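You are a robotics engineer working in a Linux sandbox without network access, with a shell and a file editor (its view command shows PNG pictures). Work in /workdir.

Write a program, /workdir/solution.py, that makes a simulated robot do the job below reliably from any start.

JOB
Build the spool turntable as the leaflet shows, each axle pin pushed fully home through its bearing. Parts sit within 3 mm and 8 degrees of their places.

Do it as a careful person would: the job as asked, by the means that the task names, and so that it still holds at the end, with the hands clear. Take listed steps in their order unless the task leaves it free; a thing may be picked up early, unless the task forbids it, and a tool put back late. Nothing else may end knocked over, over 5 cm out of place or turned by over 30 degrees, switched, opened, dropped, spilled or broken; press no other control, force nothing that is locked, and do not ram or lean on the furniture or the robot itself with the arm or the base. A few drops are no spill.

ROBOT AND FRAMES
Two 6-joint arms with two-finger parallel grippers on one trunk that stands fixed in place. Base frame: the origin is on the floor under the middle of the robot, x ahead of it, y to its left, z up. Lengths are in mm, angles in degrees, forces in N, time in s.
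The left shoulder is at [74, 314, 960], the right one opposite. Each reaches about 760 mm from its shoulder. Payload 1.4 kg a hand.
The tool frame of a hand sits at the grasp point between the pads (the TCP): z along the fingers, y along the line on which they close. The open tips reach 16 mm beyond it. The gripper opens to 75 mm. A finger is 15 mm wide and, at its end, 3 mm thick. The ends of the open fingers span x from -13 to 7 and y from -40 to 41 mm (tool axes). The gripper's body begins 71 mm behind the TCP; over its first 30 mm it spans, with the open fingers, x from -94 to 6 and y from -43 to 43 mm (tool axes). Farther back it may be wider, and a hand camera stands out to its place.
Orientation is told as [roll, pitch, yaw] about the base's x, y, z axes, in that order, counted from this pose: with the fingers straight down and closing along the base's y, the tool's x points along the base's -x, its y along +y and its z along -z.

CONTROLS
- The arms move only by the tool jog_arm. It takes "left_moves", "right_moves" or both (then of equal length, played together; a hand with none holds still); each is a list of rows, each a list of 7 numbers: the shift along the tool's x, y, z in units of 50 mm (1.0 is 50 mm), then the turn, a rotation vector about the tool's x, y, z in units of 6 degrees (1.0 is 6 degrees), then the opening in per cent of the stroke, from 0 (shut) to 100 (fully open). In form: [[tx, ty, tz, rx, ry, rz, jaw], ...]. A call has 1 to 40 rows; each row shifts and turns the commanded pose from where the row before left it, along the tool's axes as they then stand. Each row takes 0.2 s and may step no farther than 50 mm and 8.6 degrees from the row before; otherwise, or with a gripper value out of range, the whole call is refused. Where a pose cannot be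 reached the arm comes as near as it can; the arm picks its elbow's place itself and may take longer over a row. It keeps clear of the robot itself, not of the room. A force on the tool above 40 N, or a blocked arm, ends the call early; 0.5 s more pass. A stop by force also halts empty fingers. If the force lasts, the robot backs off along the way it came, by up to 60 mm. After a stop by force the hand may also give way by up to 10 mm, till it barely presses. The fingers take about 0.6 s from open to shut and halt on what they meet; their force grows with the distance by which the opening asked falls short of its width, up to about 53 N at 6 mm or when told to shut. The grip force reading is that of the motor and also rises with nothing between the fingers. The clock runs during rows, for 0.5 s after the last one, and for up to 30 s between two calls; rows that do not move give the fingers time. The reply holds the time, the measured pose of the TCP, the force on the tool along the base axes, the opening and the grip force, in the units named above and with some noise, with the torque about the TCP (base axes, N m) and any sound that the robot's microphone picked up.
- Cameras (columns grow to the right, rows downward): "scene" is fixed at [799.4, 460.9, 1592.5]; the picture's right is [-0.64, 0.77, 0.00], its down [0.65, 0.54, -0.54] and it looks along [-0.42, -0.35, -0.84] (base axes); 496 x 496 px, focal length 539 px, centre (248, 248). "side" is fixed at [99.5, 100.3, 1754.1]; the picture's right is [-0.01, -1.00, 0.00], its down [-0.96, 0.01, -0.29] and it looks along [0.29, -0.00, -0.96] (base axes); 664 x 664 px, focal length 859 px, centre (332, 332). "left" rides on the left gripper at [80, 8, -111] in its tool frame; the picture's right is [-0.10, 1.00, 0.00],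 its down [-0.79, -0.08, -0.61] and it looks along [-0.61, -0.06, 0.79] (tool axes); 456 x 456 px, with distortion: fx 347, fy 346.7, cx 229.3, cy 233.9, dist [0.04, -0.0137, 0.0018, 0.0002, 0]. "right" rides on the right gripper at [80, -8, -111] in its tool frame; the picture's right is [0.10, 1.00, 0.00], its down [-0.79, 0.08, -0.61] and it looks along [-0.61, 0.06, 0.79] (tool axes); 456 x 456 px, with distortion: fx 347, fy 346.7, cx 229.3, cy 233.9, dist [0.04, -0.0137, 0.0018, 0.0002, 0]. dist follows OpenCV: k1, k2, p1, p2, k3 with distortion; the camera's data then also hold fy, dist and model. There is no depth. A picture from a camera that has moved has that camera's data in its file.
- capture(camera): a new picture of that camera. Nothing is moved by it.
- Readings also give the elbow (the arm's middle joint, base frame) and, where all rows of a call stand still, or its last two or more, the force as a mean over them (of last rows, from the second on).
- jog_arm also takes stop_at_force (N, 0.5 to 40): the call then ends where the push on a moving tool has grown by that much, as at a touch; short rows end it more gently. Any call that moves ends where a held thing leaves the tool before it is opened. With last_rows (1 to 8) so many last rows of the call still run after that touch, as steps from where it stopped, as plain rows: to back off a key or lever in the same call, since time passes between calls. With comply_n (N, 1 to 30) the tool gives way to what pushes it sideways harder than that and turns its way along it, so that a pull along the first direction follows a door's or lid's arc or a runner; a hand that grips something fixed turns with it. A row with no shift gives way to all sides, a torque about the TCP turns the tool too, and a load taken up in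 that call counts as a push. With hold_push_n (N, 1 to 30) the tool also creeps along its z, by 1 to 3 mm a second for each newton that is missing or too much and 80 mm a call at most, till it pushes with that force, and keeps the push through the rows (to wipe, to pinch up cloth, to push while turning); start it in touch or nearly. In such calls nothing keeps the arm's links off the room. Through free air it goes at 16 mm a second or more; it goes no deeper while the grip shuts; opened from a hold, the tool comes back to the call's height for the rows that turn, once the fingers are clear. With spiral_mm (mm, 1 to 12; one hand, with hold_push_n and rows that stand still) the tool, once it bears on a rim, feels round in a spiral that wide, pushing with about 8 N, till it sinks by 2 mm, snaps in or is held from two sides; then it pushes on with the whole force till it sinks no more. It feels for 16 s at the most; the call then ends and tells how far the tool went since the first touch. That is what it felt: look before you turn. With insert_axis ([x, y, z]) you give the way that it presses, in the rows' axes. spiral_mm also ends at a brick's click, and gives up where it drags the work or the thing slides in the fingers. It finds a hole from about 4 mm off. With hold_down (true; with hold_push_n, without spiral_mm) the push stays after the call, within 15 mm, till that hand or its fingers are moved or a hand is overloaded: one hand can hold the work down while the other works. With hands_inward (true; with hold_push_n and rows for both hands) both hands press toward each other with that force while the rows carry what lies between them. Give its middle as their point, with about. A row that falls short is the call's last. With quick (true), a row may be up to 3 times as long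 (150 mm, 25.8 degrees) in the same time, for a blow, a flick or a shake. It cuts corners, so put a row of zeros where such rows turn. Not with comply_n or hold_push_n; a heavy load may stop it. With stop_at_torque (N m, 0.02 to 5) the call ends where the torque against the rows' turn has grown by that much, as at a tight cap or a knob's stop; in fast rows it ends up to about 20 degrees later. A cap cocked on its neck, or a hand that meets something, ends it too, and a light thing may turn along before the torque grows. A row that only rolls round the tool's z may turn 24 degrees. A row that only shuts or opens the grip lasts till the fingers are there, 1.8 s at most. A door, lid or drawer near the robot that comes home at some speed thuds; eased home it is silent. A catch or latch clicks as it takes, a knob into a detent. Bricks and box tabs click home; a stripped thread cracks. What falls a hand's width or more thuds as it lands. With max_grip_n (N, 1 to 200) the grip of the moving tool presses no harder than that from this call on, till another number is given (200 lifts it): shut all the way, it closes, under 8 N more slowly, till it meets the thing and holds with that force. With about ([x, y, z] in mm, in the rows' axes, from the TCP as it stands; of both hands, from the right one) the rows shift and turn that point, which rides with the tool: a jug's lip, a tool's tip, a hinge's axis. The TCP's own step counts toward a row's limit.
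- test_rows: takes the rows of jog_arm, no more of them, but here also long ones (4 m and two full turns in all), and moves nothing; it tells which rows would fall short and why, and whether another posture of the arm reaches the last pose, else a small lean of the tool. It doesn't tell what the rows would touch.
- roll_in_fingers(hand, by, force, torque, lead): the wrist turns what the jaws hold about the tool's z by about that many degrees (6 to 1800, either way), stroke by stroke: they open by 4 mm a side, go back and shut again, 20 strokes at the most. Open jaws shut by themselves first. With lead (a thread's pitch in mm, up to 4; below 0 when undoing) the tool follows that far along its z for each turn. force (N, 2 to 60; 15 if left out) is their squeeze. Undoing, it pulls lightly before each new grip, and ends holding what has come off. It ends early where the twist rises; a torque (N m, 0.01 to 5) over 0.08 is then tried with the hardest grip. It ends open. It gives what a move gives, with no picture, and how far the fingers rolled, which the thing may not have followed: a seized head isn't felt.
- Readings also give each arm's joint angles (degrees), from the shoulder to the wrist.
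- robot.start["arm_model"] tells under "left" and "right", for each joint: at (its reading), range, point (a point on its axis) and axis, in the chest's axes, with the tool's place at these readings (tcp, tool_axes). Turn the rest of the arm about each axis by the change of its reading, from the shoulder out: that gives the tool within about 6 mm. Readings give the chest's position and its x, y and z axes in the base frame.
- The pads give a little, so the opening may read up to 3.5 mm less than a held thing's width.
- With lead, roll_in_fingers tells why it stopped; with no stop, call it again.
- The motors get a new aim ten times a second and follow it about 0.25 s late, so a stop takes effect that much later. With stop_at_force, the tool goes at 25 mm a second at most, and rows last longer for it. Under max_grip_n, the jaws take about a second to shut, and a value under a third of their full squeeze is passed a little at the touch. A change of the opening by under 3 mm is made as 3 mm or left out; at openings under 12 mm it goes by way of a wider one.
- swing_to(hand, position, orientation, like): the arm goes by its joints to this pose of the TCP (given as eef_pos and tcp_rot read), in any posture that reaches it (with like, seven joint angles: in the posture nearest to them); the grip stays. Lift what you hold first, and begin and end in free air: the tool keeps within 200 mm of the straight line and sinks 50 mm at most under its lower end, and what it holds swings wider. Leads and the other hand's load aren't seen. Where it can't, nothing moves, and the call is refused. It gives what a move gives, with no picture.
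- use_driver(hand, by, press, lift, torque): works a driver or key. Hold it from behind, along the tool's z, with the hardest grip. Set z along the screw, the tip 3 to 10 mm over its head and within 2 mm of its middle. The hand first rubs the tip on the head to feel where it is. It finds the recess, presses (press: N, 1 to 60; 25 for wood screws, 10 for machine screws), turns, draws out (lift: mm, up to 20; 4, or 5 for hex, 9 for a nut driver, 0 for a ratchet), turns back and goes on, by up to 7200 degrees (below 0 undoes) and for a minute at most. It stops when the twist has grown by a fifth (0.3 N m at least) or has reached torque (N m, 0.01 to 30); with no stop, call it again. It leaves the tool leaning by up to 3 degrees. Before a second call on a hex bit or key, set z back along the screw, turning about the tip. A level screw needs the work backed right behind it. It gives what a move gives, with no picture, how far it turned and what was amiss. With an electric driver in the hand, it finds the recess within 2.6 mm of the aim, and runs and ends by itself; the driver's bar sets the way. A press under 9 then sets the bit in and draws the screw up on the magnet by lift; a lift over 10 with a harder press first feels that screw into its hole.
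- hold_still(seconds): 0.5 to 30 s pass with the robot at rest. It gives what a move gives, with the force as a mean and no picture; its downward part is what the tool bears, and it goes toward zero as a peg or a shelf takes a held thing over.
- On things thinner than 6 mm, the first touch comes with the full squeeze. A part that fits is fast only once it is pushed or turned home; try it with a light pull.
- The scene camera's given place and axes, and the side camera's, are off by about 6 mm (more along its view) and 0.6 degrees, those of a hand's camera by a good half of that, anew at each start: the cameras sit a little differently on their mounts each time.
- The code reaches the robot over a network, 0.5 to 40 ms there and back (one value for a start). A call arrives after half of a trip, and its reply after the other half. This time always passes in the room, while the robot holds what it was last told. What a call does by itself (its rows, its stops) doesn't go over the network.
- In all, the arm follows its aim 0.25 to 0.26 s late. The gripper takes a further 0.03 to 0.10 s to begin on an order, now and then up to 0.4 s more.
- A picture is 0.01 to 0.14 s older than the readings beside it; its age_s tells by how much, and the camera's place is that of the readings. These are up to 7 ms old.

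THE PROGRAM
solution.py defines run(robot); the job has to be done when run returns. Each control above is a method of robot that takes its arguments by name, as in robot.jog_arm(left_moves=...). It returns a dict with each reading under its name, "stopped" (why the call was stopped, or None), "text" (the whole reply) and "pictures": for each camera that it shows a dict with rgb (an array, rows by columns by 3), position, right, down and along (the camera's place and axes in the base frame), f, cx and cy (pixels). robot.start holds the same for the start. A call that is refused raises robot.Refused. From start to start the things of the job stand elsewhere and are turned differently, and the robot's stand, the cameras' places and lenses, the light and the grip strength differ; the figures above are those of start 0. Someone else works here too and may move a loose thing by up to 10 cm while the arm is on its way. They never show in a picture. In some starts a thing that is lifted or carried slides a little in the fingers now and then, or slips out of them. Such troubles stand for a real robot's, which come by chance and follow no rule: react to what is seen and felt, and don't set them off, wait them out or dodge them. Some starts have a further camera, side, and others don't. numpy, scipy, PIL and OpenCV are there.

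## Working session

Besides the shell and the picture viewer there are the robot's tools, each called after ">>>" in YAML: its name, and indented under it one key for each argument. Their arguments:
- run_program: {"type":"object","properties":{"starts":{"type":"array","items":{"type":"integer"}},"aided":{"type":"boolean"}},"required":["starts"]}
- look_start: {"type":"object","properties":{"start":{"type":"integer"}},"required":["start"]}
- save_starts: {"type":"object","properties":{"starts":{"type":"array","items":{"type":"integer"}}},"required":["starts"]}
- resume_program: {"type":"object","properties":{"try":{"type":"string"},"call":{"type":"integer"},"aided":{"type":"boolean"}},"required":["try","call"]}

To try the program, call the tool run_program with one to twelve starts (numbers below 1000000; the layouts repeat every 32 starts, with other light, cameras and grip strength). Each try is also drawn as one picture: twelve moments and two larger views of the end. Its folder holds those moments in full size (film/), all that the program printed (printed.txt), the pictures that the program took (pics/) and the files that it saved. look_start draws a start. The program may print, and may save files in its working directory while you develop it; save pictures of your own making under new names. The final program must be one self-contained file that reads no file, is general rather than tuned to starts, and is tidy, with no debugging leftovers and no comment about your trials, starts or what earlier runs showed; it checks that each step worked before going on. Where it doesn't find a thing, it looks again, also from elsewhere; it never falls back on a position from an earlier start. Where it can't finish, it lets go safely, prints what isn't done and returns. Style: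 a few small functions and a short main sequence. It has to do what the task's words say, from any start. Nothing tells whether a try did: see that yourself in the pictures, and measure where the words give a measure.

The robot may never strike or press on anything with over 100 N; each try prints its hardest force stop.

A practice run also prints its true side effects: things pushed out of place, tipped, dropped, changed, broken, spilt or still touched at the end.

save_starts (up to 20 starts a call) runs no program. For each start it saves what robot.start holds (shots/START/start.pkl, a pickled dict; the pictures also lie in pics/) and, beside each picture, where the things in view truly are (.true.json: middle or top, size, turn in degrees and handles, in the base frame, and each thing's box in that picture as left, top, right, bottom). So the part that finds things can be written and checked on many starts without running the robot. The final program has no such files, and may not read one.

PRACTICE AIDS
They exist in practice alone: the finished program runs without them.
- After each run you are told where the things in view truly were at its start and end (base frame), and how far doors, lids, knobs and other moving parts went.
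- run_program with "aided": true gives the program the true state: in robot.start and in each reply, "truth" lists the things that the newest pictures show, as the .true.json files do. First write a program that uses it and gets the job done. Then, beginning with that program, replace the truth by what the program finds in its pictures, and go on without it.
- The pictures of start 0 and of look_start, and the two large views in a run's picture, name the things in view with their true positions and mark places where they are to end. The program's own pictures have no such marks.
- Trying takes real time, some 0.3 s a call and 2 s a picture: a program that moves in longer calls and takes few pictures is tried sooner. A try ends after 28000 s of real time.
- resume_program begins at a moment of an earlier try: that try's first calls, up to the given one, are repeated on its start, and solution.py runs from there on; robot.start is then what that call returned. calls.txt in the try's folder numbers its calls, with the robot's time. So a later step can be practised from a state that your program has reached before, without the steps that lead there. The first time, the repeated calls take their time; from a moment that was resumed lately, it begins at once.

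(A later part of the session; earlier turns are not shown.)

```bash
cd /workdir && cat src/e_hands.py src/f_steps.py src/g_main.py
```

```text
# ---------------------------------------------------------------- seeing hands

TIP = np.array([4, 0, 14.5])    # the end of the fingers, in the tool's axes
LIFT = 60                       # how far over its work a hand travels
LEANS = (15, 20, 25, 30, 35, 40, 44)
PARKS = {"left": ((270, 380, 960), 0, 5), "right": ((270, -380, 960), 0, 5)}
VANTAGES = {"left": [((320, 220, 1000), 0, 10), ((350, 40, 1000), -20, 15), ((440, 180, 980), 0, 18),
                     ((250, 200, 1000), -10, 0), ((400, 330, 990), 0, 12), ((430, -40, 980), -20, 30)],
            "right": [((340, -190, 1000), 8, 10), ((390, -60, 990), 15, 18), ((270, -150, 1000), 10, 0),
                      ((420, -300, 990), 0, 14), ((300, -40, 1000), 25, 8)]}


def pinch(ahead, up, lean, heading=0):
    """The tool pose that has the ends of the fingers so far ahead of the origin and above it."""
    return at(yaw=heading) @ hand((ahead, 0, up), 0, lean) @ at(*-TIP)


class Hand(Arm):
    """An arm with its camera. Its readings are off by some degrees, so it keeps its own map of the parts."""

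    def __init__(self, robot, side):
        super().__init__(robot, side)
        self.mount = self.held = self.taken = self.origin = self.edge = None
        self.known, self.missing = {}, {*HOLDERS, PLATTER}
        self.focus = np.eye(4)     # the pose in the tool that is steered: the held part, or the thing to be gripped
        self.bridge = np.eye(4)    # from the other hand's map to this one's

    def look(self):
        picture = self.robot.capture(camera=self.side)["pictures"][self.side]
        if self.mount is None:
            self.mount = camera_mount(picture, self.as_read(self.pose), self.width)
        view = View(picture, self.pose @ self.mount)
        view.free[365:] = 0
        view.hide(finger_shape(round(self.width)).hulls, self.pose)
        if self.held:
            self.check_held(view)
        return view

    def check_held(self, view):
        """Follows the held part as it sits, or slides, between the fingers."""
        if self.width < 3:
            raise Trouble(f"the {self.held.name} has slipped out")
        spread = (1, 0.01, 1, 0.01, 3, 0.01)
        pose, quality = view.fit(self.held, self.pose @ self.taken, spread)
        if self.pose[2, 3] > TABLE + 75:
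            down = -self.pose[2, :3] * (1, 0, 1)
            slides = [at(*down * drop) @ self.taken @ pitched(turn)
                      for drop, turn in product(range(-6, 10, 3), (-14, 0, 14))]
            slid, merit = best_of(view.fit(self.held, self.pose @ slide, spread) for slide in slides)
            if merit > max(0.5, quality + 0.17):
                pose, self.taken = slid, inv(self.pose) @ slid
        self.focus = inv(self.pose) @ pose
        view.hide(self.held.hulls, pose)

    def level(self, view, pose):
        """Sets the map upright by a part that stands on the table, and gives that part's pose anew."""
        if pose[2, 2] < 0.982:    # the part itself leans
            return pose
        turn = twist([0, 0, 0, *np.degrees(np.cross(pose[:3, 2], (0, 0, 1)))])
        righting = at(*self.pose[:3, 3]) @ turn @ at(*-self.pose[:3, 3])
        self.tilt, view.pose = turn[:3, :3] @ self.tilt, righting @ view.pose
        return righting @ pose

    def locate(self, shape):
        """Finds in a new picture a part that is about where it was last seen."""
        view = self.look()
        pose, quality = (follow if shape in SMALL else track)(view, shape, self.known[shape])
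        if quality < (0.3 if shape in SMALL else 0.4):
            self.missing.add(shape)
            raise Trouble(f"the {shape.name} is not where it was")
        standing = shape in HOLDERS or (shape is PLATTER and pose[2, 3] < TABLE + 18 and pose[2, 2] > 0.99)
        self.known[shape] = self.level(view, pose) if standing else pose
        return view

    def survey(self, *shapes):
        """Looks over the table, from one place after another, till none of these large parts is missing."""
        for vantage in VANTAGES[self.side] * 2:
            wanted = [shape for shape in shapes if shape in self.missing]
            if not wanted:
                return
            self.travel(hand(*vantage))
            view = self.look()
            for shape in wanted:
                pose = discover(view, shape)
                if pose is not None:
                    self.note(shape, self.level(view, pose))
                    if shape is BOARD:
                        self.edge = table_edge(view, shape, self.known[shape])
        raise Trouble(f"the {wanted[0].name} is not to be seen")

    def note(self, shape, pose):
        """Enters a part in the map; the base keeps the order of its forks."""
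        if shape is BASE and shape in self.known:
            pose = pose @ at(yaw=120 * round(direction((inv(pose) @ self.known[BASE])[:3, 0]) / 120))
        self.known[shape] = pose
        self.missing.discard(shape)

    def link(self, other):
        """Ties the two maps together at the base, which both hands have just seen."""
        turn = direction((inv(self.known[BASE]) @ other.known[BASE])[:3, 0])
        self.bridge = self.known[BASE] @ at(yaw=120 * round(turn / 120)) @ inv(other.known[BASE])
        other.bridge = inv(self.bridge)

    def adopt(self, other, shape):
        self.known[shape] = self.bridge @ other.known[shape]
        self.missing.discard(shape)

    def rise(self):
        height = min(LIFT, TABLE + 100 - self.pose[2, 3])
        if height > 25:
            self.move(raised(self.pose, height), pace=15)

    def travel(self, goal):
        """Goes over the parts to a goal; a wide turn of the wrist is taken by way of its middle."""
        self.rise()
        turns = [wrap(direction(end[:3, 1]) - 90 - self.facing(end[:3, 3])) for end in (self.pose, goal)]
        middle = (self.pose + goal)[:3, 3] / 2
        between = [hand(middle, self.facing(middle), 15)] if np.ptp(turns) > 165 else []
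        self.move(*between, goal, pace=25 if self.held else 40)

    def park(self):
        self.travel(hand(*PARKS[self.side]))

    def choose(self, options, tools):
        """The first of the options whose tool poses the arm reaches best, also from above."""
        best = 0, None
        for option in options:
            ease = self.ease(*(raised(tool, height) for tool in tools(option) for height in (LIFT, 0)))
            best = max(best, (ease, option), key=lambda pair: pair[0])
            if ease == 1:
                break
        if not best[0]:
            raise Trouble(f"the {self.side} hand cannot reach its work")
        return best[1]

    def room(self, tool, width):
        """How far the hand, in this pose and with this opening, stays from the large parts and their loads."""
        body, gaps = hand_shape(round(width)), []
        for shape in (*HOLDERS, PLATTER):
            pose, load = inv(tool) @ self.known[shape], loaded(shape)
            gaps += [body.distance(apply(pose, load.points)), load.distance(apply(inv(pose), body.points))]
        return min(gaps)

    def goal(self, shape, site):
        """The tool pose that puts the focus at a site of a part."""
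        return self.known[shape] @ site @ inv(self.focus)

    def miss(self, shape, site):
        """Where the focus stands in the axes of that site."""
        return untwist(inv(self.known[shape] @ site) @ self.pose @ self.focus)

    def come_over(self, shape, site):
        """Travels to above a site of a part, and looks at the part from there."""
        for _ in range(3):
            goal = self.goal(shape, site)
            self.travel(raised(goal, LIFT))
            view = self.locate(shape)
            if norm((self.goal(shape, site) - goal)[:3, 3]) < 30:
                return view
        raise Trouble(f"the {shape.name} does not stay in its place")

    def steer(self, shape, site, tolerance, above=8):
        """Moves till the picture shows the focus at the site, within a tolerance in the site's axes."""
        self.move(raised(self.goal(shape, site), above), pace=12)
        self.locate(shape)
        first = self.known[shape]
        for patience in (1, 1, 1, 1, 1.3, 1.3, 1.6, 1.6, 2, 2):
            miss = self.miss(shape, site)
            if (abs(miss) < patience * np.array(tolerance)).all():
                return
            if norm(miss[:3]) > 25 or norm((self.known[shape] - first)[:3, 3]) > 8:
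                break
            if norm(miss[:3]) > 4:
                self.move(self.goal(shape, site), pace=4)
            self.nudge(self.goal(shape, site), self.focus, 0.75 * np.array(tolerance))
            self.locate(shape)
        raise Trouble(f"the {self.side} hand did not get into line with the {shape.name}")

    def approach(self, shape, site, grips, opening, tolerance):
        """Brings the open fingers to a site, in the first of the grips that suits the arm."""
        self.focus = inv(self.choose(grips, lambda grip: [self.known[shape] @ site @ grip]))
        self.grip(opening)
        self.come_over(shape, site)
        self.steer(shape, site, tolerance)

    def check_grip(self, least, most):
        """Opens the fingers again unless what they have met is of this width."""
        if not least < self.width < most:
            self.grip(min(75, most + 15))
            raise Trouble(f"the {self.side} hand missed its grip")

    def hold(self, part, pose):
        """Notes that the part, seen at this pose, now sits squarely between the fingers."""
        seen = inv(self.pose) @ pose
        across = seen[:3, abs(seen[1, :3]).argmax()]
        square = twist([0, 0, 0, *np.degrees(np.cross(across, (0, np.sign(across[1]), 0)))])
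        self.held, self.origin = part, self.pose
        self.focus = self.taken = frame((square @ seen)[:3, :3], seen[:3, 3] * (1, 0, 1))

    def let_go(self, opening):
        self.grip(opening)
        self.held = None

    def collect(self):
        """Feels whether the held part is still there, and rises from the work."""
        if self.held and self.grip(0) < 3:
            self.held = None
        self.rise()

    def retire(self):
        """Sets down what the hand still holds where it came from, and gets out of the way."""
        with suppress(Trouble):
            self.collect()
            if self.held:
                self.travel(raised(self.origin, LIFT))
                self.move(raised(self.origin, 3), pace=8, touching=True)
        with suppress(Trouble):
            if self.held:
                self.let_go(self.width + 20)
            self.park()


# ---------------------------------------------------------------- the base

def facing_site(arm, shape, site=np.eye(4)):
    """A site of a large part, turned so that its x points away from the arm's shoulder."""
    pose = arm.known[shape] @ site
    return site @ at(yaw=arm.facing(pose[:3, 3]) - direction(pose[:3, 0]))


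def find_parts(left, right):
    """Looks for the large parts whose places are not known."""
    unlinked = BASE not in right.known
    if PLATTER in right.missing:
        left.park()
        right.survey(PLATTER, *[BASE] * unlinked)
    if left.missing & {*HOLDERS}:
        right.park()
        left.survey(*HOLDERS)
    if unlinked:
        right.link(left)


def work_spot(left, right):
    """A place for the base, near its own, that suits both arms and is clear of the table's edge and the other parts."""
    base = left.known[BASE][:3, 3]
    left.adopt(right, PLATTER)
    others = np.vstack([apply(left.known[shape], shape.points) for shape in (STAND, BOARD, PLATTER)])
    front = max(left.edge + 110, TRUNK_FRONT + 195)

    def cost(spot):
        room = norm(others[:, :2] - spot[:2], axis=1).min()
        far_left, far_right = left.distance(spot), right.distance(apply(right.bridge, spot))
        return (0.2 * norm(spot - base) + 10 * max(0, 105 - room) + 5 * max(0, front - spot[0])
                + max(0, far_left - 470) + max(0, far_right - 520) + max(0, 400 - far_left))

    return min((base + (x, y, 0) for x, y in product(range(-160, 161, 10), repeat=2)), key=cost)


def shift_base(arm, shift, turn):
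    """Lifts the base a little by its post, and sets it down shifted and turned."""
    site = facing_site(arm, BASE) @ at(yaw=-turn / 2)
    grips = [pinch(lean / 4 - 6.5, 31, lean, aside) for lean in LEANS[:5] for aside in (0, -15, 15)]
    ends = arm.known[BASE] @ site, at(*shift) @ arm.known[BASE] @ at(yaw=turn) @ site
    arm.approach(BASE, site, [arm.choose(grips, lambda grip: [end @ grip for end in ends])], 34, (2, 2, 2, 2, 2, 5))
    arm.grip(0, 25)
    arm.check_grip(4, 20)
    start, in_hand = arm.known[BASE], inv(arm.pose) @ arm.known[BASE]
    way = [at(*np.multiply(shift, share)) @ start @ at(0, 0, height, turn * share) @ inv(in_hand)
           for share, height in ((0, 14), (0.33, 14), (0.67, 14), (1, 14), (1, 1))]
    try:
        arm.move(*way, pace=14)
    finally:
        arm.known[BASE] = arm.pose @ in_hand
        arm.grip(34)
    arm.rise()
    arm.locate(BASE)


def fork_turn(left, seat):
    """The turn of the base that makes the fork with this seat face the left shoulder."""
    base = left.known[BASE]
    return wrap(left.facing(base[:3, 3]) + 180 - direction(base[:3, :3] @ seat.pose[:3, 3]))


def next_seat(left, seats):
    return min((seat for seat in seats if not seat.filled), key=lambda seat: abs(fork_turn(left, seat)))


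def set_base(left, right, seat=None):
    """Sets the base where both hands can work on it, with one of its forks, or this seat's, toward the left arm."""
    for _ in range(3):
        base, spot = left.known[BASE][:3, 3], work_spot(left, right)
        turn = fork_turn(left, seat or PIN_SEATS[0]) + left.facing(spot) - left.facing(base)
        turn = wrap(turn, 360 if seat else 120)
        if norm(spot - base) < 25 and abs(turn) < 15:
            return
        arm, other = sorted((left, right), key=lambda arm: max(arm.distance(base), 500) + 70 * bool(arm.held))
        if arm.held:
            lay_down(arm, arm.held)
        other.park()
        right.adopt(left, BASE)
        shift_base(arm, spot - base, np.clip(turn, -130, 130))
        other.adopt(arm, BASE)
        right.park()
    raise Trouble("the base does not stay where it is set down")


# ---------------------------------------------------------------- small parts that have fallen

def table_height(left):
    return np.median([left.known[shape][2, 3] for shape in HOLDERS])


def look_at(left, place, aside):
    """A near view of a place, by which the map is brought up to date; None if the camera cannot get there."""
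    tools = [hand(place, left.facing(place) + aside, lean) @ at(z=-115) for lean in (30, 20, 40, 10, 0)]
    try:
        left.travel(left.choose(tools, lambda tool: [tool]))
    except Trouble:
        return None
    view = left.look()
    for shape in HOLDERS:
        if norm(left.known[shape][:3, 3] - place) < 200:
            pose, quality = track(view, shape, left.known[shape])
            if quality > 0.55:
                left.known[shape] = left.level(view, pose)
< truncated lines 328-350 >
...e 12):
                    left.known[shape] = pose
                    return shape
    raise Trouble(f"the {part.name} that fell is not to be seen")


def lay_down(left, part):
    """Sets the held part down on free table, as nearly as may be the way round in which it is wanted."""
    def fitness(tool):
        pose = tool @ left.focus
        if part is PIN:
            return pose[0, 0]
        flat = abs((pose @ left.held.rings[0][0])[2, 2])
        return 2 - flat if part is WHEEL and flat < 0.22 else flat

    def resting(spot, aside, lean):
        tool = hand(spot, left.facing(spot) + aside, lean) @ at(*-left.focus[:3, 3])
        return raised(tool, spot[2] - apply(tool @ left.focus, left.held.points)[:, 2].min())

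    def space(spot):
        return min(loaded(shape).distance(apply(inv(left.known[shape]), [spot])) for shape in (*HOLDERS, PLATTER))

    ys = [left.known[shape][1, 3] for shape in (*HOLDERS, PLATTER)]
    spots = box(np.arange(max(left.edge + 60, TRUNK_FRONT + 160), left.edge + 260, 25),
                np.arange(min(ys), max(ys) + 60, 25), (table_height(left),))
    spots = sorted(spots, key=lambda spot: abs(left.distance(spot) - 400) / 8 - min(space(spot), 70))
    tools = [resting(*choice) for choice in product(spots[:30], (0, -55, 55, -110, 110), (-36, -10, 3, 15, 30))]
    tools.sort(key=lambda tool: -round(20 * fitness(tool)))
    tool = next((tool for tool in tools if left.ease(tool, raised(tool, LIFT)) > 0.85
                 and left.room(raised(tool, 2), left.width + 8) > 6), left.origin)
    try:
        left.travel(raised(tool, LIFT))
        left.move(raised(tool, 10), pace=10)
        left.move(raised(tool, -2), pace=3, touching=True)
    finally:
        left.let_go(left.width + 9)
    left.rise()


def recount(left, part):
    """Makes sure that a part that is missing has not dropped into a seat, on the base or back on the stand."""
    for holder, aside in ((BASE, 0), (STAND, 0), (STAND, -35), (STAND, 35)):
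        seats = [seat for seat in SEATS if seat.holder is holder and seat.part is part and not seat.filled]
        view = seats and look_at(left, left.known[holder][:3, 3], aside)
        for seat in seats:
            if view and seen_in(view, seat, left.known[holder]) is not None:
                seat.filled = True
                raise Trouble(f"the {part.name} has dropped into a seat of the {holder.name}")


def stray_grip(left, part, shape):
    """A grip for which a fallen part leaves room, its width, and whether the part can be fitted from it."""
    pose = left.known[shape]
    upright = inv(pose) @ at(*pose[:3, 3], direction(pose[:3, 1]) - 90)
    headings = {BEARING: range(0, 360, 20), WHEEL: (90, -90, 0, 180), PIN: (0, 180)}[shape]
    proper = proper_grips(left, part) if shape is part and pose[2, 2] > 0.9 else []
    if part is BEARING:
        proper = [at(0, 0, 5, heading) @ grip for grip in proper for heading in headings]
    makeshift = [upright @ pinch(lean / 15 - 2, 0.8, lean, heading) for lean in (44, 30, 15, 0) for heading in headings]
    for margin, (index, grip) in product((2, 0, -4), enumerate(proper + makeshift)):
        tool, width = pose @ grip, np.ptp(apply(inv(grip), shape.hulls[0])[:, 1])
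        if left.ease(tool, raised(tool, LIFT)) > 0.8 and left.room(raised(tool, 4), width + 10) > margin:
            return grip, width, index < len(proper)
    raise Trouble(f"the {part.name} that fell cannot be reached")


def recover(left, part):
    """Picks up a part that has fallen. One that lies the wrong way round is first laid down anew."""
    start = np.r_[left.pose[:2, 3], TABLE]
    left.grip(75)
    recount(left, part)
    shape = find_stray(left, part, start)
    grip, width, proper = stray_grip(left, part, shape)
    left.approach(shape, at(), [grip], width + 10, (1.5, 1.5, 1.2, 3, 3, 4))
    left.grip(0)
    left.check_grip(width - 4, width + 1.5)
    left.hold(shape, left.known[shape])
    left.rise()
    if not proper:
        lay_down(left, part)
        raise Trouble(f"the {part.name} lay the wrong way round")


# ---------------------------------------------------------------- the small parts

WIDTHS = {WHEEL: 7, PIN: 14, BEARING: 22}
GRIPS = {WHEEL: [pinch(-4, 2, lean, heading) for lean in LEANS for heading in (0, 180)],
         PIN: [pinch(np.clip(lean / 4.5 - 8.7, -9, -2), -0.5, lean) for lean in (30, 35, 39, *range(25, -20, -5))],
         BEARING: [pinch(lean / 15 - 3, -4.5, lean) for lean in LEANS]}


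def proper_grips(left, part):
    """The grips from which a part can be fitted. The flat bearing must keep its lean as far as the post."""
    post = left.known[BASE] @ facing_site(left, BASE, POST.pose)
    return [grip for grip in GRIPS[part] if part is not BEARING or left.ease(post @ grip) > 0.85]


def fetch(left, part):
    """Takes a part of this kind: one that is missing from all seats, or else the next from its holder."""
    stock = [seat for seat in STOCK if seat.part is part]
    if sum(seat.filled for seat in SEATS if seat.part is part) < len(stock):
        return recover(left, part)
    seat = next(seat for seat in stock if seat.filled)
    site, width = facing_site(left, STAND, seat.pose) if part is BEARING else seat.pose, WIDTHS[part]
    left.approach(seat.holder, site, proper_grips(left, part), width + 18, (1.5, 1.5, 1.5, 1.5, 2.5, 2))
    seat.filled = left.grip(0) > 3
    left.check_grip(width - 4, width + 1.5)
    left.hold(part, left.known[seat.holder] @ site)
    seat.filled = False
    left.rise()


def check_seat(left, seat):
    """Looks whether the part is in its seat, and gives how far it stands out."""
    seat.filled = True
    gap = seen_in(left.locate(BASE), seat, left.known[BASE])
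    seat.filled = gap is not None
    if not seat.filled:
        raise Trouble(f"the {seat.part.name} is not in its seat")
    return gap


def fit_wheel(left, right):
    """Lowers an upright bearing into a fork till the fingers are just over its walls, and lets it go."""
    set_base(left, right)
    if not left.held:
        fetch(left, WHEEL)
    seat = next_seat(left, WHEEL_SEATS)
    sites = [seat.pose @ hand((0, 0, 0), heading, lean) @ frame(left.focus[:3, :3], 0)
             for lean in LEANS for heading in (0, 180)]
    site = left.choose(sites, lambda site: [left.goal(BASE, site)])
    left.come_over(BASE, raised(site, 22))
    release = raised(site, 10.5 - apply(site @ inv(left.focus), TIP)[2] + site[2, 3])
    for above in (6, 10, 14):
        left.steer(BASE, raised(site, 22), (1.7, 0.6, 2.2, 1.5, 3, 1.5), above)
        left.move(left.goal(BASE, release), pace=2.5, touching=True)
        left.locate(BASE)
        if norm(left.miss(BASE, release)[:3]) < 4:
            break
    else:
        raise Trouble("the upright bearing did not go into its fork")
    left.let_go(22)
    left.rise()
    check_seat(left, seat)


def fit_wheels(left, right):
    while not all(seat.filled for seat in WHEEL_SEATS):
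        fit_wheel(left, right)


def squeeze_pin(left, seat, allowed):
    """Presses a pin that stands out too far, with one finger on its head and the other behind the fork."""
    grips = [pinch(-4, -2, lean, heading) for lean in LEANS for heading in (90, -90)]
    left.focus = inv(left.choose(grips, lambda grip: [left.known[BASE] @ seat.pose @ grip]))
    left.come_over(BASE, seat.pose @ at(10.5))
    gap = check_seat(left, seat)
    if gap > allowed:
        left.grip(49 + gap)
        left.steer(BASE, seat.pose @ at(10.5 - gap / 2), (2, 1.5, 1.2, 2, 2, 2))
        for force in (6, 200, 6):    # a sudden squeeze or release would jolt the base
            left.grip(0, force)
        left.grip(50, 6)
        left.rise()
    return gap > allowed


def fit_pin(left, right):
    """Slides a pin through a fork and its bearing."""
    seat = next_seat(left, PIN_SEATS)
    set_base(left, right, seat)
    if not left.held:
        fetch(left, PIN)
    if left.focus[2, 0] < 0.38:    # held so steeply that the fingers would hide the fork
        lay_down(left, PIN)
        recover(left, PIN)
    left.come_over(BASE, seat.pose @ at(-30))
    left.move(left.goal(BASE, seat.pose @ at(-30, 0, 8)), pace=12)
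    left.locate(BASE)
    left.steer(BASE, seat.pose @ at(-24), (1.5, 0.9, 0.8, 3, 1.5, 1.5), above=0)
    outside = left.pose @ left.focus @ at(-4) @ inv(left.focus)
    try:
        for depth in (-12, 1, 2):
            left.move(left.goal(BASE, seat.pose @ at(depth)), pace=2.5, touching=True)
            left.locate(BASE)
            if left.miss(BASE, seat.pose)[0] > -3:
                break
        if left.miss(BASE, seat.pose)[0] < -5:
            raise Trouble("the pin did not go in")
    except Trouble:
        left.move(outside, pace=4, touching=True)
        raise
    left.let_go(26)
    seat.filled = True
    left.rise()


def fit_pins(left, right):
    """Slides the pins in, then goes round the forks pressing them till a whole round finds every pin home."""
    while not all(seat.filled for seat in PIN_SEATS):
        fit_pin(left, right)
    set_base(left, right)
    for allowed in (0.6, 0.9, 1.2, 1.5, 1.5):
        if not any([squeeze_pin(left, seat, allowed) for seat in PIN_SEATS]):
            return
    raise Trouble("a pin does not go home")


def line_of_sight(watcher):
    """The direction from a hand's camera to the centre post; along it, places are seen least well."""
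    ray = (watcher.known[BASE] @ POST.pose - watcher.pose @ watcher.mount)[:3, 3]
    return ray / norm(ray)


def seated(watcher, error):
    sight = line_of_sight(watcher)
    return norm(np.cross(error[:3], sight)) < 2.2 and abs(error[:3] @ sight) < 6 and norm(error[3:]) < 4


def lower(arm, watcher, miss, rim):
    """Lowers the held part over something whose top is `rim` above its seat, mending its aim by `miss`."""
    def toward(error, height):
        here, error = arm.pose @ arm.focus, error - (*aside, height, 0, 0, 0)
        return frame(twist(-error)[:3, :3] @ here[:3, :3], here[:3, 3] - error[:3]) @ inv(arm.focus)

    tolerance = np.array([0.7, 0.7, 1.5, 1.2, 1.2, 20])
    for doubt in (0, 0, 1.3, -1.3, 2.6, -2.6):
        aside = doubt * line_of_sight(watcher)[:2]
        for height, pace in ((28, 10), (12, 6), (3, 3)):
            arm.move(toward(miss(), rim + height), pace=pace)
        error = miss()
        for _ in range(3):
            if (abs(error - (*aside, rim + 3, 0, 0, 0)) < 1.4 * tolerance).all():
                break
            arm.nudge(toward(error, rim + 3), arm.focus, tolerance)
            error = miss()
        for _ in range(3):
            arm.move(toward(error, max(-2, min(error[2], rim) - 5)), pace=2, touching=True)
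            error = miss()
            if seated(watcher, error):
                return
    raise Trouble(f"the {arm.held.name} does not go down into its seat")


def offset(part, seat):
    """The shift and the tilt of a round part from its seat."""
    return np.r_[(part - seat)[:3, 3], np.degrees(np.cross(seat[:3, 2], part[:3, 2]))]


def fit_bearing(left, right):
    """Slips the flat bearing over the centre post."""
    def miss():
        left.locate(BASE)
        return offset(left.pose @ left.focus, left.known[BASE] @ POST.pose)

    if POST.filled:
        return
    set_base(left, right)
    if not left.held:
        fetch(left, BEARING)
    heading = direction(inv(left.focus)[:3, 1]) - 90
    sites = [facing_site(left, BASE, POST.pose) @ at(yaw=aside - heading) for aside in (0, -20, 20)]
    left.come_over(BASE, left.choose(sites, lambda site: [left.goal(BASE, site)]))
    lower(left, left, miss, 9)
    left.let_go(36)
    left.rise()
    check_seat(left, POST)


# ---------------------------------------------------------------- the platter

def take_platter(left, right):
    left.park()
    site = facing_site(right, PLATTER)
    ends = right.known[PLATTER] @ site, right.known[BASE] @ facing_site(right, BASE, at(z=28))
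    grips = [pinch(lean / 10 - 5.5, 14, lean) for lean in LEANS]
    grip = right.choose(grips, lambda grip: [end @ grip for end in ends])
    right.approach(PLATTER, site, [grip], 75, (2, 2, 2, 1.5, 1.5, 8))
    right.grip(0)
    right.check_grip(44, 52)
    right.hold(PLATTER, right.known[PLATTER] @ site)
    right.rise()


def watch_base(left):
    """Sets the left camera where it sees the base under the platter."""
    site = left.known[BASE] @ facing_site(left, BASE)
    tools = [site @ at(yaw=aside) @ hand((-125, 0, 95), 0, lean) for lean in (40, 35) for aside in (0, -15, -30, -45)]
    left.grip(0, 10)
    left.travel(left.choose(tools, lambda tool: [tool]))
    left.locate(BASE)


def fit_platter(left, right):
    """The right hand sets the platter over the flat bearing, while the left one watches from the side."""
    def miss():
        if right.held:
            left.known[PLATTER] = at(*(right.pose @ right.focus - right.known[PLATTER])[:3, 3]) @ left.known[PLATTER]
            right.known[PLATTER] = right.pose @ right.focus
        view = left.locate(PLATTER)
        view.hide(PLATTER.hulls, left.known[PLATTER])
        shaded = (left.known[PLATTER] - left.known[BASE])[2, 3] < 55
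        spread = (2, 2, 0.01, 0.01, 0.01, 1) if shaded else (6, 6, 5, 1.5, 1.5, 2)
        left.known[BASE] = view.fit(loaded(BASE), left.known[BASE], spread, WIDE)[0]
        return offset(left.known[PLATTER], left.known[BASE] @ at(z=28))

    right.adopt(left, BASE)
    if not right.held:
        take_platter(left, right)
    watch_base(left)
    right.adopt(left, BASE)
    right.travel(raised(right.goal(BASE, facing_site(right, BASE, at(z=28))), 45))
    right.known[PLATTER] = right.pose @ right.focus
    left.adopt(right, PLATTER)
    lower(right, left, miss, 7)
    right.let_go(75)
    right.rise()
    if not seated(left, miss()):
        raise Trouble("the platter does not sit on its bearing")


# ---------------------------------------------------------------- the job

STEPS = {"the upright bearings": fit_wheels, "the axle pins": fit_pins,
         "the flat bearing": fit_bearing, "the platter": fit_platter}


def attempt(step, left, right):
    """Does a step, and takes it up again with a fresh look where it goes wrong."""
    troubles = []
    while len(troubles) < 14:
        try:
            left.collect()
            right.collect()
            find_parts(left, right)
            if left.held and troubles and troubles.count(troubles[-1]) % 3 == 0:    # a new grip may help
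                lay_down(left, left.held)
            step(left, right)
            return True
        except (Trouble, left.robot.Refused) as trouble:
            troubles.append(str(trouble))
            print(f"Trying again: {trouble}.")
    return False


def run(robot):
    left, right = Hand(robot, "left"), Hand(robot, "right")
    for done, step in enumerate(STEPS.values()):
        if not attempt(step, left, right):
            print("Not done:", ", ".join(list(STEPS)[done:]))
            break
    left.retire()
    right.retire()
```

```bash
cd /workdir && cat src/d_arm.py && sed -n 100,135p src/f_steps.py
```

```text
# ---------------------------------------------------------------- arms

JOINTS = [0, 1, 3, 4, 5, 6]
FRICTION = np.array([0.4, 1.4, 0.85, 0.7, 0.55, 0.5])    # how far each joint trails its command
SCATTER = np.array([0.25, 0.14, 0.16, 0.16, 0.11, 0.11])  # how exactly each joint can be set
STEADY_ELBOW = 52                                         # a straighter arm is slow to come to rest
TRUNK_FRONT, TRUNK_TOP = 200, 882                         # the camera has to stay before the trunk or above it


class Arm:
    """One arm: its kinematics, and moves that make up for the friction in its joints."""

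    reply = None    # the newest readings, of both arms

    def __init__(self, robot, side):
        model, chest = robot.start["arm_model"][side], robot.start["chest position"]
        self.robot, self.side, Arm.reply = robot, side, robot.start
        self.zero, self.limits = np.array(model["at"])[JOINTS], np.array(model["range"])[JOINTS]
        self.pivots, self.axes = np.array(model["point"])[JOINTS] + chest, np.array(model["axis"])[JOINTS]
        self.axes /= norm(self.axes, axis=1, keepdims=True)
        axes = Rotation.from_matrix(np.transpose(model["tool_axes"])).as_matrix()
        self.tool = frame(axes, np.add(model["tcp"], chest))
        self.tilt = np.eye(3)    # how the tool is truly tilted from where it is read
        self.aim, self.jaw = self.joints, 100.0
        self.bias, self.band = np.zeros(6), FRICTION.copy()

    @property
    def pose(self):
        turn = Rotation.from_euler("xyz", self.reply[self.side + "_tcp_rot"], degrees=True).as_matrix()
        return frame(self.tilt @ turn, self.reply[self.side + "_eef_pos"]) @ pitched(180)

    @property
    def joints(self):
        return self.solve(self.pose, np.array(self.reply[self.side + "_joint angles"])[JOINTS])[0]

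    @property
    def width(self):
        return self.reply[self.side + "_gripper_width"]

    def facing(self, place):
        """The heading from the shoulder to a place."""
        return direction(np.subtract(place[:2], self.pivots[0, :2]))

    def distance(self, place):
        return norm(np.subtract(place[:2], self.pivots[0, :2]))

    def forward(self, joints):
        """The tool pose at these joint angles, and its Jacobian in the tool's axes."""
        pose, axes, pivots = np.eye(4), [], []
        for axis, pivot, angle in zip(self.axes, self.pivots, np.radians(joints - self.zero)):
            axes.append(pose[:3, :3] @ axis)
            pivots.append(apply(pose, pivot))
            turn = cv2.Rodrigues(axis * angle)[0]
            pose = pose @ frame(turn, pivot - turn @ pivot)
        pose = pose @ self.tool
        shifts = np.radians(np.cross(axes, pose[:3, 3] - pivots))
        return pose, np.c_[shifts @ pose[:3, :3], axes @ pose[:3, :3]].T

    def as_read(self, pose):
        return frame(self.tilt.T @ pose[:3, :3], pose[:3, 3])

    def solve(self, goal, joints, margin=0.0):
        """The joint angles that come nearest to the goal, and whether they reach it."""
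        low, high = self.limits[:, 0] + margin, self.limits[:, 1] - margin
        high[2] -= 2 * margin
        for _ in range(40):
            pose, jacobian = self.forward(joints)
            error = untwist(inv(pose) @ self.as_read(goal))
            if norm(error) < 0.005:
                return joints, True
            step = np.linalg.solve(jacobian.T @ jacobian + 0.01 * np.eye(6), jacobian.T @ error)
            joints = np.clip(joints + step / max(1, abs(step).max() / 20), low, high)
        return joints, False

    def ease(self, *goals):
        """How well the arm reaches all these poses: 0 not at all, 1 with the elbow well bent."""
        bend = STEADY_ELBOW
        for goal in goals:
            joints, reached = self.solve(goal, np.array([-self.facing(goal[:3, 3]), 30, 100, 30, 90, 0]), 5)
            camera = apply(self.as_read(goal), CAMERA)
            if not reached or (camera[0] < TRUNK_FRONT and camera[2] < TRUNK_TOP):
                return 0
            bend = min(bend, joints[2])
        return bend / STEADY_ELBOW

    def send(self, aims, **options):
        """Commands these joint angles in turn, a row each where the step allows it."""
        rows = []
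        for aim in aims:
            step = untwist(inv(self.forward(self.aim)[0]) @ self.forward(aim)[0])
            count = int(max(norm(step[:3]) / 48, norm(step[3:]) / 8.4)) + 1
            turn = twist(step / count)[:3, :3]
            for i in range(count):
                shift = step[:3] / count @ np.linalg.matrix_power(turn, i)
                rows.append([float(v) for v in (*shift / 50, *step[3:] / count / 6, self.jaw)])
            self.aim = aim
        for i in range(0, len(rows), 40):
            Arm.reply = self.robot.jog_arm(**{self.side + "_moves": rows[i:i + 40]}, **options)
            if self.reply["stopped"] or "out of reach" in self.reply["text"]:
                self.aim = self.joints
                raise Trouble(self.reply["stopped"] or f"the {self.side} arm fell short")

    def drive(self, path, learn=(0, 0)):
        """Follows a path of joint angles, leading each moving joint by its friction."""
        steps = np.diff(path, axis=0)
        leads = np.sign(steps) * (np.ptp(path, axis=0) > 0.05) * self.band
        rest = 9 if path[:, 2].min() < STEADY_ELBOW - 8 else 1
        aims = [path[0] + 0.8 * leads[0], *(path[1:] + leads), *[path[-1] + leads[-1]] * 3, *[path[-1]] * rest]
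        self.send(aims + self.bias)
        short = np.clip(path[-1] - self.joints, -1.5, 1.5) * (leads[-1] != 0)
        self.bias = np.clip(self.bias + learn[0] * short, -2.5, 2.5)
        self.band = np.clip(self.band + learn[1] * short * np.sign(leads[-1]), 0.5 * FRICTION, 1.6 * FRICTION)

    def move(self, *goals, pace=30.0, touching=False):
        """Goes through the goals in straight lines, about `pace` mm a row, and eases into each."""
        path, start = [self.joints], self.pose
        for goal in goals:
            step = untwist(inv(start) @ goal)
            count = int(max(norm(step[:3]), 5 * norm(step[3:])) / pace) + 3
            for share in np.sin(np.linspace(-0.3, 0.5, count + 1)[1:] * np.pi):
                joints, reached = self.solve(start @ twist(step * (share + 0.809) / 1.809), path[-1], 2.5)
                path.append(joints)
            if not reached:
                raise Trouble(f"the {self.side} hand cannot reach {goal[:3, 3].round()}")
            start = goal
        self.drive(np.array(path), (0, 0) if touching else (0.7, 0.05))

    def nudge(self, goal, point, tolerance):
        """Brings `point` (a pose in the tool) to where `goal` puts it, with as few joints as will do."""
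        for _ in range(6):
            joints = self.joints
            there = self.forward(joints)[0] @ point
            error = untwist(inv(there) @ self.as_read(goal) @ point) / tolerance
            if abs(error).max() < 1:
                return
            effect = np.transpose([untwist(inv(there) @ self.forward(joints + unit)[0] @ point) / tolerance
                                   for unit in np.eye(6)])
            plans = []
            for used in np.array(list(product((0, 1), repeat=6))[1:]):
                step = np.linalg.lstsq(effect * used, error, rcond=None)[0] * used
                plans.append((norm(effect @ step - error) ** 2 + norm(effect * used * SCATTER) ** 2, step))
            step = min(plans, key=lambda plan: plan[0])[1]
            self.drive(joints + np.outer([0, 0.5, 0.85, 1], step), (0.35, 0.25))

    def grip(self, width, force=200):
        """Sets the opening (mm) and returns the width at which the fingers halt."""
        self.jaw = min(100.0, width / 0.75)
        self.send([self.aim] * (7 if width == 0 else 3), max_grip_n=force)
        return self.width


    view = left.look()
    for shape in HOLDERS:
        if norm(left.known[shape][:3, 3] - place) < 200:
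            pose, quality = track(view, shape, left.known[shape])
            if quality > 0.55:
                left.known[shape] = left.level(view, pose)
    return view


def strays(left, part, place, aside, least):
    """The pose, merit and shape of all that looks like a loose part of this kind near a place, the best first."""
    view = look_at(left, place, aside)
    if not view:
        return []
    view.hide(STAND.hulls[1:], left.known[STAND])
    for seat in SEATS:
        view.hide(seat.part.hulls if seat.filled else [], left.known[seat.holder] @ seat.pose)
    fits = sorted(loose_parts(view, part, table_height(left)), key=lambda fit: -fit[1])
    return [fit for fit in fits if fit[1] > least and -60 < fit[0][0, 3] - left.edge < 390]    # then the leaflet


def find_stray(left, part, start):
    """Looks over the table, from a start outward, till a fallen part is seen well; gives the shape of its rest."""
    grid = box(left.edge + np.array([70, 180, 290]), range(-170, 500, 160), (TABLE,))
    places = sorted([start, *grid], key=lambda place: norm(place - start))
    for aside, place in product((0, -50, 50), places):
        for (glimpse, *_), turn in product(strays(left, part, place, aside, 0.58)[:2], (0, -50, 50)):
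            for pose, merit, shape in strays(left, part, glimpse[:3, 3], turn, 0.62):
                if norm((pose - glimpse)[:3, 3]) < (45 if merit > 0.7 else 12):
                    left.known[shape] = pose
                    return shape
    raise Trouble(f"the {part.name} that fell is not to be seen")


def lay_down(left, part):
    """Sets the held part down on free table, as nearly as may be the way round in which it is wanted."""
```

```bash
cd /workdir && cat src/a_geometry.py src/b_shapes.py
```

```text
"""Builds the spool turntable: three upright bearings, three axle pins, the centre bearing, the platter.

Every part is found by fitting its edges in the pictures of the hand cameras, and each hand is steered
by what it sees. Lengths are in mm, angles in degrees, poses are 4x4 matrices.
"""
from contextlib import suppress
from functools import lru_cache
from itertools import product

import cv2
import numpy as np
from numpy.linalg import inv, norm
from scipy.spatial import ConvexHull
from scipy.spatial.transform import Rotation

TABLE = 730.0


class Trouble(Exception):
    """A step did not work out."""


# ---------------------------------------------------------------- poses

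def frame(rotation, place):
    pose = np.eye(4)
    pose[:3, :3], pose[:3, 3] = rotation, place
    return pose


def twist(six):
    """The pose of a shift and a rotation vector."""
    return frame(cv2.Rodrigues(np.radians(np.array(six[3:], float)))[0], six[:3])


def untwist(pose):
    return np.r_[pose[:3, 3], Rotation.from_matrix(pose[:3, :3]).as_rotvec(degrees=True)]


def at(x=0, y=0, z=0, yaw=0):
    return twist([x, y, z, 0, 0, yaw])


def pitched(angle):
    return twist([0, 0, 0, 0, angle, 0])


def apply(pose, points):
    return np.asarray(points, float) @ pose[:3, :3].T + pose[:3, 3]


def direction(vector):
    return np.degrees(np.arctan2(vector[1], vector[0]))


def wrap(angle, period=360):
    return (angle + period / 2) % period - period / 2


def hand(place, heading, lean):
    """The tool pose whose fingers point down, tilted by `lean` toward `heading`."""
    return at(*place, heading) @ pitched(180 - lean)


def raised(pose, height):
    return at(z=height) @ pose


# ---------------------------------------------------------------- shapes of the parts

def box(xs, ys, zs):
    return np.array(list(product(xs, ys, zs)), float)


def lathe(profile, corners=32):
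    """Points of a body of revolution about z, from (radius, height) pairs."""
    turn = np.arange(corners) * 2 * np.pi / corners
    return np.vstack([np.c_[r * np.cos(turn), r * np.sin(turn), np.full(corners, z)] for r, z in profile])


class Shape:
    """The edges of convex bodies and of rings (pose, radius) on their faces; `screens` are bodies that hide them."""

    def __init__(self, name, colour, hulls, rings=(), gap=1.0, symmetry=360, screens=()):
        self.name, self.colour, self.hulls, self.rings, self.symmetry = name, colour, hulls, rings, symmetry
        self.radius = max(norm(hull[:, :2], axis=1).max() for hull in hulls)
        self.faces = [np.unique(ConvexHull(corners).equations.round(5), axis=0) for corners in (*hulls, *screens)]
        edges = []
        for corners in hulls:
            hull = ConvexHull(corners)
            normals = hull.equations[:, :3]
            edges += [(*corners[np.delete(hull.simplices[f], k)], normals[f], normals[g])
                      for (f, k), g in np.ndenumerate(hull.neighbors) if g > f and normals[f] @ normals[g] < 0.99995]
        for pose, radius in rings:
            points = apply(pose, lathe([(radius, 0.01)], 24))
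            edges += [(a, b, pose[:3, 2], pose[:3, 2] / 2) for a, b in zip(points, np.roll(points, 1, axis=0))]
        samples = []
        for a, b, one, other in edges:
            count = max(1, round(norm(b - a) / gap))
            samples += [(a + (b - a) * (i + 0.5) / count, (b - a) / norm(b - a), one, other) for i in range(count)]
        self.points, self.tangents, self.one, self.other = np.array(samples).transpose(1, 0, 2)
        self.ring = norm(self.other, axis=1) < 0.6

    def visible(self, eye, outline=False):
        """Indices of the edge points seen from `eye`, or of those on the outline alone."""
        rays = self.points - eye
        one, other = (self.one * rays).sum(1) < 0, (self.other * rays).sum(1) < 0
        sharp = (self.one * self.other).sum(1) < 0.9
        grazed = (self.one * rays).sum(1) > -0.15 * norm(rays, axis=1)
        index = np.flatnonzero((one != other) | (one & sharp & ~(self.ring & grazed) & (not outline)))
        for faces in self.faces:
            slope = rays[index] @ faces[:, :3].T + 1e-9
            hit = -(faces[:, :3] @ eye + faces[:, 3] + 0.05) / slope
            enter, leave = np.where(slope < 0, hit, 0).max(1), np.where(slope > 0, hit, np.inf).min(1)
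            index = index[(enter >= leave) | ((enter > 1) & (not outline))]
        return index

    def distance(self, points):
        """About how far the nearest of these points is from the bodies; below 0 it is inside one."""
        return min((points @ faces[:, :3].T + faces[:, 3]).max(1).min() for faces in self.faces)


def base_shape():
    hulls = [lathe([(60, 0), (60, 4), (59, 5)], 96), lathe([(12, 5), (6, 23)]), lathe([(6, 23), (6, 28)]),
             lathe([(3.9, 28), (3.9, 36), (2.9, 37)], 24)]
    rings = []
    for fork in FORKS:
        for side in (-1, 1):
            wall = [(10 + (side < 0), -12), (10 + (side < 0), 7), (5, 7), (4, 6), (4, -12)]
            hulls += [apply(fork, [(side * x, y, z) for x, z in wall for y in (-8, 8)]),
                      apply(fork, box((-4, 4), (side * 10.5, side * 13), (-12, -5.35)))]
        rings += [(fork @ at(x) @ pitched(90 * side), radius)
                  for x, side, radius in ((10, 1, 5.2), (4, -1, 4.2), (-4, 1, 5.2), (-11, -1, 4.2))]
    return Shape("base", "teal", hulls, rings, symmetry=120)


def stand_shape():
    rails = [apply(slot, box((-13, 13), (side * 4.3, side * 8.2), (-12, -5))) for slot in SLOTS for side in (-1, 1)]
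    pedestal = apply(PEDESTAL, lathe([(6, -13.5), (6, -3.5)]))
    return Shape("bearing stand", "wood", [box((-90, 90), (-25, 25), (0, 8)), *rails, pedestal], gap=1.5)


def pin_shape():
    """A pin lies along x, with the middle of its head at the origin."""
    shank = apply(pitched(90), lathe([(3.8, 7), (3.8, 27), (2.6, 28.1)], 24))
    return Shape("pin", "deep yellow", [box(*[(-6.75, 6.75)] * 3), shank], gap=0.7)


def bearing_shape(name, pose):
    rings = [(pose @ pitched(turn) @ at(z=3.5), radius) for turn in (0, 180) for radius in (9.3, 6.1, 4)]
    return Shape(name, "red", [apply(pose, lathe([(10.9, -3.4), (10.9, 3.4)], 48))], rings, symmetry=1)


@lru_cache
def finger_shape(width):
    tip = [(6.25, 0.1, 14.3), (6.25, 2.8, 14.3), (-5.8, -0.2, 13), (-5.8, 2.8, 13), (6.6, 7.5, -13),
           (6.6, 1.5, -13), (-40, 1.2, -26), (-40, 4, -26)]
    root = [(6.6, 7.5, -13), (6.6, 2, -13), (6.9, 22.6, -50), (6.9, 3, -50), (-30, 3, -45), (-20, 3, -20)]
    return Shape("fingers", "dark", [np.add(part, (0, width / 2, 0)) * (1, side, 1)
                                     for part in (tip, root) for side in (-1, 1)])


@lru_cache
def hand_shape(width):
    """The fingers with the gripper's body and its camera, roughly."""
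    finger = np.vstack([box((-3, 7), (0, 3), (15,)), box((-94, 7), (0, 28), (-71,))]) + (0, width / 2, 0)
    camera = apply(at(*CAMERA) @ pitched(-38), box(*[(-20, 20)] * 3))
    return Shape("hand", "dark", [finger, finger * (1, -1, 1), box((-94, 7), (-43, 43), (-71, -130)), camera], gap=3)


class Seat:
    """A place for a small part on a large one, and whether the part is there."""

    def __init__(self, holder, part, pose):
        self.holder, self.part, self.pose, self.filled = holder, part, pose, holder is not BASE
        screens = [apply(inv(pose), hull) for hull in holder.hulls]
        self.shape = Shape(part.name, part.colour, part.hulls, part.rings, 0.7, screens=screens)


@lru_cache
def assembly(holder, seats):
    """A large part together with the small parts in these seats."""
    hulls = [apply(seat.pose, hull) for seat in seats for hull in seat.part.hulls]
    rings = [(seat.pose @ pose, radius) for seat in seats for pose, radius in seat.part.rings]
    return Shape(holder.name, holder.colour, [*holder.hulls, *hulls], [*holder.rings, *rings])


def loaded(holder):
    return assembly(holder, tuple(seat for seat in SEATS if seat.holder is holder and seat.filled))


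CAMERA = np.array([80, 0, -111])    # in the tool's axes

# The origins of the large parts lie on the table. A fork's x points outward.
FORKS = [at(yaw=turn) @ at(46, 0, 17) for turn in (0, 120, 240)]
SLOTS = [at(x, 0, 20, 90) for x in (24, -22, -68)]
PEDESTAL = at(68, 0, 21.5)

BASE, STAND, PIN = base_shape(), stand_shape(), pin_shape()
WHEEL = bearing_shape("upright bearing", twist([0, 0, 0, 90, 0, 0]))
BEARING = bearing_shape("flat bearing", at())
BOARD = Shape("pin board", "wood", [box((-70, 70), (-28, 28), (0, 8)), box((-70, 70), (8.3, 16.2), (8, 11))], gap=1.5)
PLATTER = Shape("platter", "orange", [lathe([(70, 0), (70, 4)], 96), lathe([(25, 4), (25, 27), (21, 33)], 48)],
                [(at(z=33), 11.2)], symmetry=1)
HOLDERS, SMALL = (BASE, STAND, BOARD), (WHEEL, PIN, BEARING)

STOCK = [*(Seat(STAND, WHEEL, slot) for slot in SLOTS), Seat(STAND, BEARING, PEDESTAL),
         *(Seat(BOARD, PIN, at(x, -10, 15, 90)) for x in (46, -46, 0))]
WHEEL_SEATS = [Seat(BASE, WHEEL, fork @ at(yaw=90)) for fork in FORKS]
PIN_SEATS = [Seat(BASE, PIN, fork @ at(17, 0, 0, 180)) for fork in FORKS]
POST = Seat(BASE, BEARING, at(z=31.5))
SEATS = [*STOCK, *WHEEL_SEATS, *PIN_SEATS, POST]
```

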